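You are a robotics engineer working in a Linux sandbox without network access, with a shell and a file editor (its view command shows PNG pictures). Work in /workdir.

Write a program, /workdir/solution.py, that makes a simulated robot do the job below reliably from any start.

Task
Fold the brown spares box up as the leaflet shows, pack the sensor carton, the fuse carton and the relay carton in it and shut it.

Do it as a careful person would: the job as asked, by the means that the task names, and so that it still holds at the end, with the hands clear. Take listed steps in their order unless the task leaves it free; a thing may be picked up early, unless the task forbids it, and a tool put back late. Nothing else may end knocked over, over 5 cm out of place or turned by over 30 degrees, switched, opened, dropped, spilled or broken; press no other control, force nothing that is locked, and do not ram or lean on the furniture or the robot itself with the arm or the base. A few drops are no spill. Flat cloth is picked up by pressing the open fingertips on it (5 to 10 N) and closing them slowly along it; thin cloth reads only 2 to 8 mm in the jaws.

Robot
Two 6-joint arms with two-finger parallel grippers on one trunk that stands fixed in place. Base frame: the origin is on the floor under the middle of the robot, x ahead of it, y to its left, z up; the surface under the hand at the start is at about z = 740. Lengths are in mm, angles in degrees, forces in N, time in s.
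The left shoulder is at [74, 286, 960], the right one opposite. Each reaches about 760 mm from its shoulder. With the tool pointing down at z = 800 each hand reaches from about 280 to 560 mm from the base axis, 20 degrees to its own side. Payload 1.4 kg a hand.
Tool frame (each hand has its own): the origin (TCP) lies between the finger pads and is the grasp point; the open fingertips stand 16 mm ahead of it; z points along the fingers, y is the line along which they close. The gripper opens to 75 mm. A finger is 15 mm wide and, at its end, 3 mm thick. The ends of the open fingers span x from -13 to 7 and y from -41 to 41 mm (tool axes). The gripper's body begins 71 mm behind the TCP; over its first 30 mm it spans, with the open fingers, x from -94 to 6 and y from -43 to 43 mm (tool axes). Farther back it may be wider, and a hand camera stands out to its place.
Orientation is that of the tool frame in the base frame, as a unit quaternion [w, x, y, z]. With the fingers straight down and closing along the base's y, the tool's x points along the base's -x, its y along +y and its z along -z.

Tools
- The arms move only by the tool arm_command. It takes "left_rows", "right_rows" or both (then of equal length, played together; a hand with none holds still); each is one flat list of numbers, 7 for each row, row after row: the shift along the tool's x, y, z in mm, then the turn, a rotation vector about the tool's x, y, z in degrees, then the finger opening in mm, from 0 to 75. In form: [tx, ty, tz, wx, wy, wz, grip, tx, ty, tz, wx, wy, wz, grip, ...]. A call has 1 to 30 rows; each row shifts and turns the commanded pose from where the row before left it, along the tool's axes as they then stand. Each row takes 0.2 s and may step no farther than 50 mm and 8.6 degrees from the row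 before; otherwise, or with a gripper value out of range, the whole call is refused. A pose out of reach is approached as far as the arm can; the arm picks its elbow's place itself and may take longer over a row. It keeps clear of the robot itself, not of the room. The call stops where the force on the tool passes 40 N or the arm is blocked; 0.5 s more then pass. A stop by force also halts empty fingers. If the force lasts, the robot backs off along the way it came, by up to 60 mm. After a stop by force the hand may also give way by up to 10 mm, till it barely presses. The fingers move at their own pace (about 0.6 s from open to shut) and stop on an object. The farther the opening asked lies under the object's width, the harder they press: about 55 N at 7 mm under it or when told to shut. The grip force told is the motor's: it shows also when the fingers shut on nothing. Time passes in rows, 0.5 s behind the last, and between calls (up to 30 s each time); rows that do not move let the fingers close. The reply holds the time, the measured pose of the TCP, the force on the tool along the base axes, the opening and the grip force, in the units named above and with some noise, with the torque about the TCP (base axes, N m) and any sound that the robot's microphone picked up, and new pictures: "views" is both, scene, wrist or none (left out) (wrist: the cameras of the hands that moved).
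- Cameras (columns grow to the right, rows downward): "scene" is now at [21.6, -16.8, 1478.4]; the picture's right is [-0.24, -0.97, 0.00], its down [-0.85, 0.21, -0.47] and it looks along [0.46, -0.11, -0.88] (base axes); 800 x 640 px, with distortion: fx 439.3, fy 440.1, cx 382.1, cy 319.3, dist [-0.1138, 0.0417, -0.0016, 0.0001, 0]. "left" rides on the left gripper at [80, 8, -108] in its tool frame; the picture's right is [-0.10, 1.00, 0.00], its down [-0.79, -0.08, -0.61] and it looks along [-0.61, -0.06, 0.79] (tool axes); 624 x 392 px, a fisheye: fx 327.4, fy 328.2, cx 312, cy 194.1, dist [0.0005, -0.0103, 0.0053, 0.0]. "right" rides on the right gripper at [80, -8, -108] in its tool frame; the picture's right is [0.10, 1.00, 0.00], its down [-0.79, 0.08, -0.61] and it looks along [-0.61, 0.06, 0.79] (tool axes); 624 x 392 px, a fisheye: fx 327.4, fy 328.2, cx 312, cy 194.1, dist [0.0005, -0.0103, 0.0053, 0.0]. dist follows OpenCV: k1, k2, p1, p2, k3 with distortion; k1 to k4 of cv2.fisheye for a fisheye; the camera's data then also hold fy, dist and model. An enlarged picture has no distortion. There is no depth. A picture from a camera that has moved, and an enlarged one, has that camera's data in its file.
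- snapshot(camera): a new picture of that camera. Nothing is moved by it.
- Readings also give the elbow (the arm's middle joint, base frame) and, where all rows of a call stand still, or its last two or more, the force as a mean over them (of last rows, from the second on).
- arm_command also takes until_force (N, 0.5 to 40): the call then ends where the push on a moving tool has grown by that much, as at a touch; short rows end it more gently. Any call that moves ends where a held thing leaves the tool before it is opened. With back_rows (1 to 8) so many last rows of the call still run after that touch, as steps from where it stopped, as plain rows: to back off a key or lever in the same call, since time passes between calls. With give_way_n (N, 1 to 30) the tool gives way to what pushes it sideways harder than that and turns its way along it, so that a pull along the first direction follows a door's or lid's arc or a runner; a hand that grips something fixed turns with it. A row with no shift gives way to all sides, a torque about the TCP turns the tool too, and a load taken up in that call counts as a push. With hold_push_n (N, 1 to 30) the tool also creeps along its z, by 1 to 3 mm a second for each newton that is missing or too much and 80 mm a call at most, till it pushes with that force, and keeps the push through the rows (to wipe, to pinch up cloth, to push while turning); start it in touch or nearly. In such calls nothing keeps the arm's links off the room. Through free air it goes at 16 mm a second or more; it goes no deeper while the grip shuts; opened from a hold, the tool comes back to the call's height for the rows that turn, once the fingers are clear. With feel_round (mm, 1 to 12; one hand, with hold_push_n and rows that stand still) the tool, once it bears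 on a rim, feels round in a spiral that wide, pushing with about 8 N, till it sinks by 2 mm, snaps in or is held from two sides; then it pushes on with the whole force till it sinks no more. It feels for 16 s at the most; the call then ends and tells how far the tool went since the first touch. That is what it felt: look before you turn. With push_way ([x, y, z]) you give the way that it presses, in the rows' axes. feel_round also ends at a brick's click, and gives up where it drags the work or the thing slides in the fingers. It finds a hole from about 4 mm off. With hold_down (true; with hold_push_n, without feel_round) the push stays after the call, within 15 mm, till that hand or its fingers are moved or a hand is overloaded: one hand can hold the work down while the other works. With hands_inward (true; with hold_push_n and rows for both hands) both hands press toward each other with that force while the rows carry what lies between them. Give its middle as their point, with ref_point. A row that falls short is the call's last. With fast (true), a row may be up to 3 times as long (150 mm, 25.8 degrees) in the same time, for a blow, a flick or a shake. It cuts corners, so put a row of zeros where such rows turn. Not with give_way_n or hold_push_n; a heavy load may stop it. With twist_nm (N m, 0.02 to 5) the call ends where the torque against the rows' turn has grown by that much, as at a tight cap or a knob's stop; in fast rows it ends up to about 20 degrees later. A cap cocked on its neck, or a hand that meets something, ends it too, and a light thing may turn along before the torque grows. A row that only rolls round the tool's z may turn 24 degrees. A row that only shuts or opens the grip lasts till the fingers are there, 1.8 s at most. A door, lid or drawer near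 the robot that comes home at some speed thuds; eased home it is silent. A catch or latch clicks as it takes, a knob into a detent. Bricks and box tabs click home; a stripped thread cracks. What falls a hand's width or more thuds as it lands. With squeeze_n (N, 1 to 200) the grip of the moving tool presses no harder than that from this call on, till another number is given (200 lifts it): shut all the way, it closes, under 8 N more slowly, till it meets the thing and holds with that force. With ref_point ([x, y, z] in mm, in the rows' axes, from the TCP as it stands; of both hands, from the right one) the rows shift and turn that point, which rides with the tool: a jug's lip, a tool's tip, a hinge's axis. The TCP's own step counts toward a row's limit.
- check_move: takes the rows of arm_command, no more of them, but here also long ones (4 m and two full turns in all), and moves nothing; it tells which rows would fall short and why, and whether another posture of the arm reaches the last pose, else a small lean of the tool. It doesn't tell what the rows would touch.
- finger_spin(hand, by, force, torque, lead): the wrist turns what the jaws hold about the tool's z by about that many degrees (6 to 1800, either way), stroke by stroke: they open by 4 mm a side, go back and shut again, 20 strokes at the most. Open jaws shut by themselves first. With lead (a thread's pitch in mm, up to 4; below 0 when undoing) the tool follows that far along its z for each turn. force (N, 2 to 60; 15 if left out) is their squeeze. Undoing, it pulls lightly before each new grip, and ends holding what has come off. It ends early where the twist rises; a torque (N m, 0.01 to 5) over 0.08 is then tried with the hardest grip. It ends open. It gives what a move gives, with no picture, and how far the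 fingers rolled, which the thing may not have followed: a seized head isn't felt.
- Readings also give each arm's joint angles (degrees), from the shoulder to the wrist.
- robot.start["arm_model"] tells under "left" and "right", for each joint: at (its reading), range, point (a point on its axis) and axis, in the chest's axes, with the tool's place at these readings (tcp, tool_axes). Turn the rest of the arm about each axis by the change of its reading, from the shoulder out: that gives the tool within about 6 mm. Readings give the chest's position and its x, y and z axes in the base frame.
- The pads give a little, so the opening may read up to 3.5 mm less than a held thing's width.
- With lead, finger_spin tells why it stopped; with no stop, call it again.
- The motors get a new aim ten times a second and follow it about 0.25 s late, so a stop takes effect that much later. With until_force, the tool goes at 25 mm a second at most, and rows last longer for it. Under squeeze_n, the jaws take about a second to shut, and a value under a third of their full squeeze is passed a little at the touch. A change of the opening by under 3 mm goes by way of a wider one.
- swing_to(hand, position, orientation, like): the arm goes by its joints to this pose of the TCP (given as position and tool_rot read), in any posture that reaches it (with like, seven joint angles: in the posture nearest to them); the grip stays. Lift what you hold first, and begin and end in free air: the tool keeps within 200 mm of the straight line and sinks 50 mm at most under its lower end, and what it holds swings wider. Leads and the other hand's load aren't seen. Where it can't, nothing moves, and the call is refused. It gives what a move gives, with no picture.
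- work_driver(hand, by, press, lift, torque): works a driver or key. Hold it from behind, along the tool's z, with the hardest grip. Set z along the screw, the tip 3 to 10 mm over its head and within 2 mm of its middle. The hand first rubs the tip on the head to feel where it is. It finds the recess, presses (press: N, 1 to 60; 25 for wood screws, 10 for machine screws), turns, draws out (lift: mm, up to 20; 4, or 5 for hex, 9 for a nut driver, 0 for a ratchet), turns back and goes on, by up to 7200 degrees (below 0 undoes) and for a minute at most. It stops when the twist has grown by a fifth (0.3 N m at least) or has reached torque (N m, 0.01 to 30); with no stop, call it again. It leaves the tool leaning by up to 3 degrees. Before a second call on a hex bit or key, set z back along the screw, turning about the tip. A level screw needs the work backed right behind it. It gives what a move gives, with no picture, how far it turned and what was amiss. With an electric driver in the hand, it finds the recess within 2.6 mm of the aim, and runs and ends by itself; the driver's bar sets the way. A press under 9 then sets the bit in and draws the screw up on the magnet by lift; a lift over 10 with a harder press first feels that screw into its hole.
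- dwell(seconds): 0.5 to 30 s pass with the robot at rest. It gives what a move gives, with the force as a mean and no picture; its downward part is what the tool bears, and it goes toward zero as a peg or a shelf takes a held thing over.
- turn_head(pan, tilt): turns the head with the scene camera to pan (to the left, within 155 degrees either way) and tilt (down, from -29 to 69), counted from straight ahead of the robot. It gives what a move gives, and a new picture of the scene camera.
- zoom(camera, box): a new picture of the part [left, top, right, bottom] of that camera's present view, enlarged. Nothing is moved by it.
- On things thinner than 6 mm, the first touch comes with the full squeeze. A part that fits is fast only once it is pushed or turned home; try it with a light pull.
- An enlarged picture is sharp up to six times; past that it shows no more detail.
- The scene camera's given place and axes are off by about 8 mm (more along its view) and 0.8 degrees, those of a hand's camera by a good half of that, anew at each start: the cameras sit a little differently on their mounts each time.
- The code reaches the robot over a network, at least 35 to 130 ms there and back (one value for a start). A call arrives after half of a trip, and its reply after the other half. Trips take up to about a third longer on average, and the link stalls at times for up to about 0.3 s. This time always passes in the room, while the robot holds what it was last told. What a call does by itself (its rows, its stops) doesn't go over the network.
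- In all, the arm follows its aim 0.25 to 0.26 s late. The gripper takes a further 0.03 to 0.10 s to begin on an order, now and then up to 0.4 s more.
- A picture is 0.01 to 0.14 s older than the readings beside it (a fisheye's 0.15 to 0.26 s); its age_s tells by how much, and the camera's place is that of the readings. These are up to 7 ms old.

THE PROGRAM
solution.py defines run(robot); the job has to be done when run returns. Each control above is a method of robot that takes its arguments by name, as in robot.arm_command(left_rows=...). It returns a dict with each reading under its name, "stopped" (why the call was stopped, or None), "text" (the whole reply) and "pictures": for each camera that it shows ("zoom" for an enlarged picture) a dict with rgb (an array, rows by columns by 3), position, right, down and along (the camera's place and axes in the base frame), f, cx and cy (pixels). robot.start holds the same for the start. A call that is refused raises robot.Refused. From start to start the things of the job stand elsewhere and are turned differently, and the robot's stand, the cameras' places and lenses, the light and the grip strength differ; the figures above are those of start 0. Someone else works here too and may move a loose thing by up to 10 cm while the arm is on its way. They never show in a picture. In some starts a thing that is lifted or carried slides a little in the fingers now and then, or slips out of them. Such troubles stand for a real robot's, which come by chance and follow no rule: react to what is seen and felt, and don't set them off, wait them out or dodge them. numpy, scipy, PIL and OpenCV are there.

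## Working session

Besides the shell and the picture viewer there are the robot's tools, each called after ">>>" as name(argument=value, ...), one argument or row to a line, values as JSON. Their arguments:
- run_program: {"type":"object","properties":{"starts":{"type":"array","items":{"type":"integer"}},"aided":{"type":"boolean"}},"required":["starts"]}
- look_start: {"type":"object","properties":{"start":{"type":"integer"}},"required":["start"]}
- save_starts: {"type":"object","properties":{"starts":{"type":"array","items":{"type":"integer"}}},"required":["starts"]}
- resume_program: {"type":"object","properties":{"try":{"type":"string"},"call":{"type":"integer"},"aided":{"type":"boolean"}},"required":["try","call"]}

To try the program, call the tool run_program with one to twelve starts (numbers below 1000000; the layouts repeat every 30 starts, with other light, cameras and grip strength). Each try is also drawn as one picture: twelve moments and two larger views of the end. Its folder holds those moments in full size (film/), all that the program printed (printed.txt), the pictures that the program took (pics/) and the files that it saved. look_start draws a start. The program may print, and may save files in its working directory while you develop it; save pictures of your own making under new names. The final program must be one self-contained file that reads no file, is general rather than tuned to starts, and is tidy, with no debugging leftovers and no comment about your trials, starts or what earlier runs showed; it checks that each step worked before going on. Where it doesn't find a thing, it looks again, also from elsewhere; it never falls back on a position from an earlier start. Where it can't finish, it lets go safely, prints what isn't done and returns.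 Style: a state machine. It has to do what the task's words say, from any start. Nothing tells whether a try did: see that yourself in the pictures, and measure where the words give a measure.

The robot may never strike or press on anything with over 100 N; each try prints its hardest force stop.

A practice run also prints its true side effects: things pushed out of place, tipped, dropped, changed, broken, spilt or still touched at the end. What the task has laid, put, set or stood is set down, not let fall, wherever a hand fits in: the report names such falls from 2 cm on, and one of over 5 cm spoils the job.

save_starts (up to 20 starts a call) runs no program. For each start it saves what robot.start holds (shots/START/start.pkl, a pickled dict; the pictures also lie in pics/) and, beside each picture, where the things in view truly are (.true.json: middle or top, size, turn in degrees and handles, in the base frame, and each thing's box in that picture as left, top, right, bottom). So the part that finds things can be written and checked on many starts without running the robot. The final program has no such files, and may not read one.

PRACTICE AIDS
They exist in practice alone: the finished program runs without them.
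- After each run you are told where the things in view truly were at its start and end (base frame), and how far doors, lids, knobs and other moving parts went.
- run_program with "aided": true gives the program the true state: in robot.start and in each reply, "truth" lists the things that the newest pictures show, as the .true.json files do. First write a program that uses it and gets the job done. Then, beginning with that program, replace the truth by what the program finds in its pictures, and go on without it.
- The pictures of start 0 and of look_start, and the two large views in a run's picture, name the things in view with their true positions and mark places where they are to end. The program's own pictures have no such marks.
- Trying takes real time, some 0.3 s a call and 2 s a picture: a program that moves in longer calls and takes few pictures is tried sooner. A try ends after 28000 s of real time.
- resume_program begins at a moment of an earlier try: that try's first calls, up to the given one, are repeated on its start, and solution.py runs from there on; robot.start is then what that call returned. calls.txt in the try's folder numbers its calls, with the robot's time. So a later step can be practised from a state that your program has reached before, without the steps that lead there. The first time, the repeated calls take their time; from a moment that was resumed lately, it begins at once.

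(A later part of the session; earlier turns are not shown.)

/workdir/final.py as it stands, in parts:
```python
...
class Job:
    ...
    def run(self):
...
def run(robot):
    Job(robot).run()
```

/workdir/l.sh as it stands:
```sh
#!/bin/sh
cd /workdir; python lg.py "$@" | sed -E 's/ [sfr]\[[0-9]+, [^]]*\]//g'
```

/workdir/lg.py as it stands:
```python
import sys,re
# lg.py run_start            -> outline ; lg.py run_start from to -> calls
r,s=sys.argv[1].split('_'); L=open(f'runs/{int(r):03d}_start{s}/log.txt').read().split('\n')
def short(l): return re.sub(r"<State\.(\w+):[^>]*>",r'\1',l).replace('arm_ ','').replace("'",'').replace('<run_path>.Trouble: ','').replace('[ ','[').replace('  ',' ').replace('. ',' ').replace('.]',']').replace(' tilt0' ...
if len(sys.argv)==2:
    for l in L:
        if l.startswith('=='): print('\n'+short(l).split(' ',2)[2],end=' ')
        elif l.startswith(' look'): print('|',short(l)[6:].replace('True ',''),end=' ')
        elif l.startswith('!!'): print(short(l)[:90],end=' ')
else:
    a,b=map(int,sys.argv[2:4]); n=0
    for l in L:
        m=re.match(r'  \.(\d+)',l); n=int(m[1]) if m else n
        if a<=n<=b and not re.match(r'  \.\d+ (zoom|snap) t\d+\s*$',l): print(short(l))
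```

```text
truly, parts that move: brown spares box right front ear turns from 90 (shut) to 0 (open) degrees: 0 at the start, -72.7 to 160.4 on the way, 89.5 at the end; brown spares box right side turns from 90 (shut) to 0 (open) degrees: 0 at the start, -0.1 to 158.7 on the way, 91.2 at the end; brown spares box front wall turns from 90 (shut) to 0 (open) degrees: -0 at the start, -0.1 to 91.2 on the way, 89.2 at the end; brown spares box wall top turns from 90 (shut) to 0 (open) degrees: -0 at the start, -0 to 98.2 on the way, 86.9 at the end; brown spares box inner wall turns from 90 (shut) to 0 (open) degrees: -0 at the start, -0 to 108.9 on the way, 92 at the end; brown spares box left front ear turns from 90 (shut) to 0 (open) degrees: 0 at the start, -74.2 to 158.9 on the way, 89.5 at the end; brown spares box right back ear turns from 90 (shut) to 0 (open) degrees: 0 at the start, -72.6 to 154.5 on the way, 89.3 at the end; brown spares box left side turns from 90 (shut) to 0 (open) degrees: 0 at the start, -0.1 to 159.2 on the way, 91.4 at the end
Trouble while packing the cartons: stopped in row 18 (right hand): the held thing left the tool; the commanded pose is now the measured one
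Not done: shutting the lid
SHUT t762 {'clear': 2, 'press lid': 6}

start 59: the program ran to its end; ended at 712 s after 242 calls; force stops 2, the hardest at 40 N; side effects: none; picture: runs/096_start59/film.png
truly, at the start (base frame, mm): brown spares box middle [464.0, -144.0, 741.0], turned 94.0 degrees; sensor carton middle [406.0, 298.0, 752.0], turned -38.0 degrees; brown spares box inside top [462.0, -144.0, 743.0], turned 94.0 degrees; fuse carton middle [568.0, -375.0, 750.0], turned -152.0 degrees; relay carton middle [366.0, -336.0, 753.0], turned -66.0 degrees; brown spares box right lid wing middle [277.0, -47.0, 741.0], turned to 0.0 degrees (shut 90.0, open 0.0); brown spares box right back ear middle [365.0, -31.0, 741.0], turned to 0.0 degrees (shut 90.0, open 0.0); brown spares box lid middle [288.0, -158.0, 741.0], turned to -0.0 degrees (shut 90.0, open 0.0); brown spares box lid flap middle [207.0, -164.0, 741.0], turned to -0.0 degrees (shut 90.0, open 0.0); brown spares box left lid wing middle [294.0, -269.0, 741.0], turned to 0.0 degrees (shut 90.0, open 0.0); brown spares box back wall middle [374.0, -151.0, 741.0], turned to -0.0 degrees (shut 90.0, open 0.0); brown spares box right side middle [455.0, -24.0, 741.0], turned to 0.0 degrees (shut 90.0, open 0.0); brown spares box left back ear middle [384.0, -271.0, 741.0], turned to 0.0 degrees (shut 90.0, open 0.0); brown spares box left side middle [473.0, -265.0, 741.0], turned to 0.0 degrees (shut 90.0, open 0.0); brown spares box right front ear middle [546.0, -17.0, 741.0], turned to 0.0 degrees (shut 90.0, open 0.0); brown spares box front wall middle [555.0, -137.0, 741.0], turned to -0.0 degrees (shut 90.0, open 0.0)
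truly, at the end (base frame, mm): brown spares box middle [384.0, -26.0, 741.0], turned -180.0 degrees; sensor carton middle [446.0, -31.0, 755.0], turned 177.0 degrees; brown spares box inside top [384.0, -27.0, 743.0], turned -180.0 degrees; fuse carton middle [383.0, -24.0, 753.0], turned 179.0 degrees; relay carton middle [326.0, -25.0, 756.0], turned -179.0 degrees; brown spares box wall top middle [384.0, 43.0, 780.0], turned to 84.4 degrees (shut 90.0, open 0.0); brown spares box back wall middle [384.0, -98.0, 761.0], turned to 86.8 degrees (shut 90.0, open 0.0); brown spares box front wall middle [384.0, 46.0, 761.0], turned to 89.2 degrees (shut 90.0, open 0.0); brown spares box inner wall middle [384.0, 39.0, 762.0], turned to 94.4 degrees (shut 90.0, open 0.0); brown spares box lid flap middle [384.0, 35.0, 761.0], turned to 84.8 degrees (shut 90.0, open 0.0); brown spares box right back ear middle [304.0, -94.0, 761.0], turned to 89.4 degrees (shut 90.0, open 0.0); brown spares box right front ear middle [306.0, 43.0, 761.0], turned to 89.5 degrees (shut 90.0, open 0.0); brown spares box left back ear middle [464.0, -94.0, 760.0], turned to 89.3 degrees (shut 90.0, open 0.0); brown spares box lid middle [384.0, -33.0, 778.0], turned to 94.5 degrees (shut 90.0, open 0.0); brown spares box right lid wing middle [289.0, -31.0, 764.0], turned to 98.8 degrees (shut 90.0, open 0.0); brown spares box right side middle [282.0, -26.0, 761.0], turned to 89.2 degrees (shut 90.0, open 0.0)
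truly, parts that move: brown spares box right lid wing turns from 90 (shut) to 0 (open) degrees: 0 at the start, 0 to 171.8 on the way, 98.8 at the end; brown spares box right back ear turns from 90 (shut) to 0 (open) degrees: 0 at the start, -73.3 to 162.7 on the way, 89.4 at the end; brown spares box lid turns from 90 (shut) to 0 (open) degrees: -0 at the start, -0.4 to 94.5 on the way, 94.5 at the end; brown spares box lid flap turns from 90 (shut) to 0 (open) degrees: -0 at the start, -0 to 127 on the way, 84.8 at the end; brown spares box left lid wing turns from 90 (shut) to 0 (open) degrees: 0 at the start, 0 to 172 on the way, 99.2 at the end; brown spares box back wall turns from 90 (shut) to 0 (open) degrees: -0 at the start, -0.4 to 90.7 on the way, 86.8 at the end; brown spares box right side turns from 90 (shut) to 0 (open) degrees: 0 at the start, -0.1 to 158.9 on the way, 89.2 at the end; brown spares box left back ear turns from 90 (shut) to 0 (open) degrees: 0 at the start, -74.7 to 160.5 on the way, 89.3 at the end
The box is folded, packed and shut.
DONE t712 {'clear': 2, 'slide': 3}
```

```bash
cd /workdir; mkdir -p bak096; cp p?.py bak096/; python lg.py 96_35 | tail -22 | cut -c1-150; echo; python lg.py 96_58 | tail -12 | cut -c1-170
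```

```text
(overfold, 1) 0 t456 ck147 | 0.98 [333 -10  0] [9 -2 0] BW=13/14 RLW=105/98 
(wing, -1) 0 t478 ck154 | 0.98 [329 -9 -1] [9 -3 0] BW=13/14 LLW=46/46 
(overfold, -1) 0 t501 ck162 | 0.98 [329 -9 -1] [9 -3 0] BW=13/14 LLW=97/100 
(carry, FOLD_FLAP) 0 t522 ck171 | 0.98 [392 102 -90] [8 -2 -0] BW=12/13 
flap 0 t538 ck174 | 0.98 [393 100 -90] [8 -2 -0] BW=12/13 LF=46/46 
overfold flap 0 t562 ck182 | 0.98 [393 100 -90] [8 -2 -0] BW=12/13 LF=58/59 
raise lid 0 t579 ck191 | 0.98 [393 99 -90] [8 -2 -0] BW=42/44 L=3/1 
(carry, PACK) 0 t603 ck198 | 0.97 [384  6 -2] [10 -2 0] BW=40/43 
(pack, sensor) 0 t618 ck201 | 0.98 [384  6 -2] [10 -2 0] 
(pack, fuse) 0 t640 ck210 | 0.98 [384  6 -2] [10 -2 0] 
(pack, relay) 0 t664 ck219 | 0.98 [384  2 -2] [10 -2 -0] 
(carry, SHUT) 0 t686 ck230 | 0.98 [396 -24 -88] [9 -2 0] BW=40/42 
shut 0 t705 ck233 | 0.97 [398 -20 -87] [8 -2 0] BW=52/52 L=51/52 LF=48/44 
shut 1 t753 ck248 !! TROUBLE a hand fell short of its way 
(trouble, SHUT) 0 t794 ck248 | 0.97 [398 -56 -87] [8 -2 0] BW=52/51 L=52/52 LF=56/45 
(carry, SHUT) 1 t796 ck262 | 0.96 [402 -29 -88] [8 -2 0] BW=49/50 
shut 2 t811 ck267 | 0.96 [404 -42 -89] [10 -2 -0] BW=53/52 L=50/53 LF=56/43 
shut 3 t856 ck283 | 0.97 [404 -48 -90] [8 -2 0] BW=53/52 L=54/54 LF=37/42 
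shut 4 t900 ck298 | 0.98 [406 -50 -90] [8 -2 0] BW=53/52 L=54/54 LF=38/42 
shut 5 t943 ck313 | 0.97 [403 -84 -90] [9 -2 0] BW=53/52 L=52/54 LF=44/41 
(carry, SHUT) 2 t981 ck324 | 0.97 [395 -24 -89] [9 -2 -0] BW=52/51 
shut 6 t997 ck329 

(pack, sensor) 0 t540 ck170 | 0.98 [384  8 -2] [-4 6 0] 
(pack, fuse) 0 t563 ck179 | 0.98 [385  8 -2] [-5 6 0] 
(pack, relay) 0 t585 ck188 !! TROUBLE stopped in row 18 (right hand): the held thing left the tool; the commanded pos 
(trouble, PACK) 0 t603 ck188 | 0.98 [385  8 -2] [-5 6 0] 
(carry, SHUT) 0 t604 ck199 | 0.98 [389 -21 -87] [-5 5 -0] BW=42/43 
shut 0 t623 ck202 | 0.98 [388 -15 -87] [-5 6 1] BW=86/86 L=85/85 LF=86/89 
press lid 0 t669 ck217 | 0.98 [388 -15 -87] [-5 6 1] BW=86/86 L=86/85 
press lid 1 t688 ck227 | 0.98 [388 -16 -88] [-5 6 0] BW=86/86 L=85/86 
press lid 2 t707 ck237 | 0.98 [388 -16 -88] [-5 6 0] BW=86/86 L=86/86 
press lid 3 t725 ck247 | 0.98 [388 -16 -88] [-5 6 0] BW=86/86 L=86/86 
press lid 4 t743 ck257 | 0.98 [388 -16 -88] [-5 6 0] BW=86/86 L=86/86 
press lid 5 t762 ck267 
```

```bash
cd /workdir && ./l.sh 96_35 234 262 | cut -c1-210; echo; python lg.py 96_58 192 201 | cut -c1-200; for s in 34 37 45 50 52 53 55 56 57 58 59; do python - $s <<'E'
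import sys,re,subprocess
s=sys.argv[1]
L=open(f'runs/096_start{s}/log.txt').read().split('\n')
i=[k for k,l in enumerate(L) if l.startswith('== SHUT shut 0')][0]
n=int(re.search(r'ck(\d+)',L[i])[1])
o=subprocess.run(['./l.sh',f'96_{s}',str(n+5),str(n+14)],capture_output=True,text=True).stdout
print(s,[re.search(r'LF=\S+',l)[0] for l in L[:i] if l.startswith(' look') and 'LF=' in l][-1],end=': ')
print(' | '.join(re.search(r' l(\[[^]]*\])',l)[1]+' '+' '.join(re.findall(r' (L=\d+|LF=\d+)',l)) for l in o.split('\n') if re.search(r'g(4\d|5\d|6\d)/',l) and ' l[' in l and re.search(' LF?=',l)))
E
done
```

```text
 .234 t705 r[297 -5 188] e[5 2 2] F[-2 -5 -2] a-0 g32/0 l[-127 -17 186] e[1 1 0] F[-1 -5 -1] a1 g0/43 
 look True 0.98 [396 -24 -88] [9 -2 0] BW=40/42
== SHUT shut 0 t705 ck233
 .236 t712 r[-3 241 153] e[-3 3 2] F[-5 -1 1] a8 g0/45 l[-1 -76 -3] e[-1 0 -3] F[2 -4 18] a35 g0/43 
 .237 t719 r[0 24 118] e[0 7 50] F[0 0 3] a-9 g0/45 l[-1 -76 -3] e[-1 0 -3] F[3 -4 18] a36 g0/42 BW=91 L=31 box[388 -19 -87]
 .238 t724 r[3 18 70] e[3 1 2] F[0 1 6] a-44 g0/44 l[-1 -76 -3] e[-1 0 -3] F[2 -5 17] a36 g0/43 L=59 box[388 -20 -87]
 .239 t729 r[4 18 66] e[4 1 -2] F[-1 -1 2] a-44 g0/45 l[0 -53 82] e[0 1 1] F[0 1 3] a3 g42/0 L=67
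 .240 t731 r[5 140 72] e[-1 0 2] F[0 0 -2] a-21 g0/44 l[0 -52 81] e[0 1 0] F[0 0 4] a3 g42/0
 .241 t734 r[7 75 -4] e[1 5 -4] F[0 3 22] a-19 g0/44 l[0 -52 81] e[0 1 0] F[0 1 4] a3 g42/0 box[389 -20 -87]
 .242 t738 r[8 73 -3] e[2 3 -3] F[1 8 22] a-19 g0/44 l[2 -31 62] e[2 4 1] F[-6 -3 2] a10 g43/3 RBE=89 LBE=89 BW=86 L=87 LF=50 box[389 -22 -87]
 .243 t740 r[8 73 -3] e[2 3 -3] F[0 6 21] a-19 g0/44 l[3 -31 51] e[3 7 6] F[4 -13 8] a4 g43/4 L=90 LF=30 box[389 -23 -87]
 .244 t743 r[8 74 -4] e[2 4 -4] F[2 7 23] a-19 g0/44 l[3 -31 50] e[3 11 4] F[5 -8 6] a3 g48/1 LF=25 box[389 -22 -87]
 .245 t745 r[8 75 -4] e[2 5 -4] F[0 3 22] a-19 g0/45 l[1 -33 49] e[1 13 1] F[5 -5 5] a1 g54/0 BW=89
 .246 t746 r[7 75 -4] e[1 5 -4] F[0 2 22] a-19 g0/44 l[0 -42 48] e[0 10 0] F[-2 5 3] a-0 g65/1 BW=91 L=85 LF=37
 .247 t748 r[3 122 60] e[-3 2 0] F[1 0 -2] a-20 g0/44 l[0 -42 48] e[0 10 0] F[-3 7 4] a-0 g65/0 box[389 -21 -87]
 .248 t751 l[1 -54 191] e[1 -2 -7] F[0 -1 -1] a0 g64/0 BW=52 L=52 LF=44 box[389 -19 -87]
 .249 t753 r[20 169 217] e[-6 2 1] F[0 -1 -1] a-25 g0/45 l[10 -159 215] e[-4 -4 -1] F[-5 1 2] a24 g64/0 
 look True 0.97 [398 -20 -87] [8 -2 0] BW=52/52 L=51/52 LF=48/44
== SHUT shut 1 t753 ck248
 .251 t760 r[-2 103 193] e[-2 3 0] F[-5 -2 1] a1 g0/44 l[1 -78 -3] e[1 -2 -3] F[0 -3 16] a35 g0/44 
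 .252 t767 r[2 18 71] e[2 1 3] F[0 0 4] a-41 g0/44 l[1 -78 -3] e[1 -2 -3] F[2 -3 16] a35 g0/44 RBE=95 BW=83 RLW=93 L=71
 .253 t768 r[1 18 69] e[1 1 1] F[0 1 4] a-44 g0/45 l[1 -78 -3] e[1 -2 -3] F[0 -4 16] a35 g0/44 
 .254 t773 r[3 19 65] e[3 2 -3] F[0 0 2] a-44 g0/44 l[0 -59 76] e[0 -1 0] F[-1 1 2] a9 g75/0 RBE=90 L=75
 .255 t775 r[4 139 72] e[-2 -1 2] F[0 0 -3] a-21 g0/44 l[0 -59 75] e[0 -1 -1] F[0 -1 3] a9 g75/0 
 .256 t779 l[1 -28 57] e[1 -5 -5] F[3 -1 -1] a35 g42/0 !stopped in row 19 (left hand): the held thing left the tool; the commanded pose is now the measured one BW=85 L=82 r[326, -5
 .257 t781 l[0 -28 56] e[0 -5 -6] F[-5 2 -1] a35 g42/0 
 .258 t786 l[-1 -46 88] e[-1 3 2] F[6 -8 0] a-15 g75/0 L=78 box[390 -55 -87]
 .259 t789 l[-2 -46 186] e[-2 3 -30] F[-3 1 -1] a-9 g75/0 !left hand OOR: row 9 (row 9: joint 4 at its end (1 is at the shoulder); short by 6.0 mm and 0.0 degrees) BW=51 L=52
!! TROUBLE a hand fell short of its way
 .260 t791 r[2 149 89] e[-3 -8 -21] F[1 0 -2] a-20 g20/0 l[-2 -45 208] e[-2 -6 -12] F[-3 2 0] a-6 g75/0 !left hand OOR: row 4 (row 4: joint 4 at its end (1 is at the shoulder); short by 11.0 mm and 1.0 degrees)
 .261 t793 r[4 162 128] e[-1 -8 -19] F[1 -1 -2] a-19 g40/0 l[3 -33 219] e[3 -5 -1] F[3 -4 -3] a-5 g75/0 
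 .262 swin t794 
== SHUT (trouble, SHUT) 0 t794 ck248

 .192 t589 r[356 -4 66] e[0 2 1] F[-1 1 2] g75/0 
 .193 t591 r[357 -13 40] e[-2 1 0] F[-1 0 2] g75/0 
 .194 t596 r[355 -14 -1] e[-3 -1 0] F[1 0 7] g41/46 r[367, -352, 753, -1, 0]
 .195 t597 r[356 -9 43] e[-1 5 3] F[0 -1 -2] g41/46 r[371, -352, 795, -1, 1]
 .196 t601 r[57 -2 50] e[-2 -2 52] F[2 -1 -2] g36/0 !stopped in row 18 (right hand): the held thing left the tool; the commanded pose is now the measured one r[389, -52, 764, 87, 90]
!! TROUBLE stopped in row 18 (right hand): the held thing left the tool; the commanded pose is now the measured one
 .197 t603 r[52 -4 116] e[-5 6 6] F[0 1 -2] g56/0 l[-195 -24 221] e[-1 0 1] F[0 4 2] g75/0 
== PACK (trouble, PACK) 0 t603 ck188
 .198 t604 r[177 -9 205] e[1 6 5] F[1 -1 -2] g56/0 l[-173 -24 200] e[1 1 1] F[-1 0 2] g75/0 
 look True 0.98 [385  8 -2] [-5 6 0]
== SHUT (carry, SHUT) 0 t604 ck199
 .200 t606 l[-289 -60 201] e[1 2 1] F[-2 5 1] a1 g0/44 
 .201 t613 r[-3 -67 26] e[-3 1 8] F[0 1 3] a1 g9/44 r[388, -52, 764, 88, 90] box[389  3 -2]
34 LF=60/63: [2 -54 83] L=67 | [2 -26 65] LF=119 L=78 | [4 -26 64] LF=115 | [4 -30 54] LF=107 L=84 | [6 -38 42] LF=86 L=93
37 LF=62/63: [3 -53 83] L=67 | [3 -27 64] L=79 LF=116 | [4 -26 64] LF=113 | [4 -29 54] L=84 LF=105 | [2 -35 42] L=93 LF=86
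45 LF=60/62: [2 -55 84] L=66 | [0 -27 64] L=80 LF=115 | [2 -27 61] LF=112 | [2 -32 47] L=88 LF=98 | [3 -37 43] L=92 LF=86
50 LF=64/66: [4 -53 78] L=69 | [5 -33 60] L=82 LF=111 | [6 -34 56] L=86 LF=106 | [6 -27 38] L=96 LF=83
52 LF=61/63: [2 -54 80] L=69 | [2 -28 64] L=79 LF=116 | [3 -29 62] LF=112 | [2 -33 48] L=89 LF=98 | [2 -36 39] L=96 LF=84
53 LF=61/62: [2 -53 83] L=68 | [4 -35 60] L=84 LF=107 | [6 -36 53] L=89 LF=96 | [8 -16 42] L=96 LF=84
55 LF=56/58: [3 -53 83] L=67 | [4 -25 63] L=80 LF=115 | [6 -26 62] LF=111 | [6 -29 48] L=90 LF=95 | [5 -34 43] L=93 LF=86
56 LF=61/62: [1 -54 78] L=69 | [3 -30 60] L=82 LF=110 | [4 -30 57] L=84 LF=106 | [4 -32 38] L=96 LF=84
57 LF=61/63: [0 -55 80] L=68 | [-1 -31 62] L=81 LF=114 | [0 -31 61] LF=110 | [0 -35 47] L=89 LF=95 | [2 -38 39] L=96 LF=84
58 LF=60/63: [1 -53 83] L=67 | [1 -26 64] L=79 LF=116 | [2 -26 62] LF=112 | [2 -30 53] L=85 LF=103 | [1 -33 52] LF=89
59 LF=62/63: [2 -52 83] L=65 | [4 -22 70] L=72 LF=126 | [4 -20 72] L=70 | [2 -24 64] L=75 LF=122 | [1 -37 47] L=89 LF=89 | [0 -46 44] L=91
```

```bash
cd /workdir && grep -E "^  \.(25[6-9]) " runs/096_start35/log.txt | sed -E 's/ [sfr]\[[0-9]+, [^]]*\]//g; s/!.*(one|degrees\))//' | cut -c1-200; echo; ./l.sh 96_35 275 280 | sed -E 's/ r\[.* l\[/ l[/'; echo;  grep -E "^  \.(319|32[0-4]) " runs/096_start35/log.txt | sed -E 's/ [sfr]\[[0-9]+, [^]]*\]//g; s/!.*(one|degrees\))/ STOP/' | cut -c1-200; grep " cal" runs/096_start35/log.txt; ./l.sh 96_35 184 190
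```

```text
  .256 arm_ t779 l[ 1 -28 57] e[ 1 -5 -5] F[ 3 -1 -1] a35 g42/0  BW=85 L=82 box[390 -54 -87] tilt0
  .257 arm_ t781 l[ 0 -28 56] e[ 0 -5 -6] F[-5 2 -1] a35 g42/0 
  .258 arm_ t786 l[ -1 -46 88] e[-1 3 2] F[ 6 -8 0] a-15 g75/0 L=78 box[390 -55 -87] tilt0
  .259 arm_ t789 l[ -2 -46 186] e[ -2 3 -30] F[-3 1 -1] a-9 g75/0  BW=51 L=52

 .275 t836 l[-1 -52 78] e[-1 1 -3] F[0 1 2] a3 g43/0 
 .276 t839 l[5 -17 76] e[5 18 15] F[0 -1 1] a8 g43/1 !stopped in row 15 (right hand):  41 N  L=81 LF=55 box[395 -4
 .277 t841 l[5 -14 64] e[5 21 2] F[-6 -3 2] a13 g43/3 L=87 LF=49 box[394 -44 -89]
 .278 t844 l[6 -14 52] e[6 25 7] F[5 -14 7] a6 g43/4 BW=86 L=90 LF=28
 .279 t846 l[5 -14 51] e[5 28 6] F[2 -5 5] a5 g48/1 LF=25
 .280 t848 l[2 -19 50] e[2 27 3] F[7 -3 5] a3 g54/0 BW=90 L=87 LF=27

  .319 arm_ t962 r[ 4 18 56] e[ 4 1 -12] F[0 1 3] a-43 g0/0 l[ 1 -49 75] e[ 1 10 -1] F[-1 1 2] a10 g75/0
  .320 arm_ t965 r[ 10 142 63] e[ 4 2 -7] F[ 0 -2 -4] a-19 g0/0 l[ -1 -48 74] e[-1 10 -1] F[0 0 3] a10 g75/0 L=74 box[398 -55 -91] tilt0
  .321 arm_ t969 l[ 0 -21 56] e[ 0 2 -7] F[ 2 -2 0] a36 g45/0  STOP L=82 LF=39 box[395 -82 -91] tilt0
  .322 arm_ t970 l[ 4 -28 55] e[ 4 -5 -8] F[-2 2 -2] a35 g42/0 
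  .323 arm_ t976 l[ 2 -46 89] e[2 3 3] F[ 2 -2 -1] a-13 g75/0 L=78 box[394 -82 -90] tilt0
  .324 arm_ t979 l[ 1 -43 221] e[1 6 5] F[-7 6 2] a-3 g75/0 BW=52 L=54 LF=41 box[394 -82 -91] tilt0
 cal 1 (array([ 0.8, -0.4, -0.5,  0.6, -1.2, -2.4]), array([ 7.7,  0.5, -4.2])) (array([-0.2, -0.5, -0.6,  0. , -0.6,  1.2]), array([ 4.3, -0.5, -4.7]))
== CALIBRATE calibrate 0 t81 ck36
 cal 2 (array([-0. , -0.4, -0.2,  0.9, -1.7, -2.9]), array([10.3,  3. , -3.5])) (array([ 0.8, -0.6, -0.4, -0.2, -1.4,  2.2]), array([ 1.7, -3. , -5.7]))
 look True 0.98 [393 100 -90] [8 -2 -0] BW=12/13 LF=46/46
== FOLD_FLAP overfold flap 0 t562 ck182
 .185 t567 r[20 236 0] e[5 2 -5] F[-1 2 25] g75/0 box[385 99 -90] tilt13
 .186 t570 r[20 218 10] e[5 0 -2] F[1 6 20] g47/0 LF=100
 .187 t571 r[21 217 10] e[5 0 -2] F[1 6 20] g44/0 LF=104
 .188 dwel t574 box[385 99 -91] tilt13
 .189 t577 r[13 233 98] e[-2 -1 1] F[1 -1 -2] g75/0 LF=59 box[385 102 -90]
 .190 t579 r[20 332 108] e[2 6 -2] F[6 -1 -1] g75/0 l[19 -143 111] e[-1 0 1] F[4 0 0] g0/44 
```

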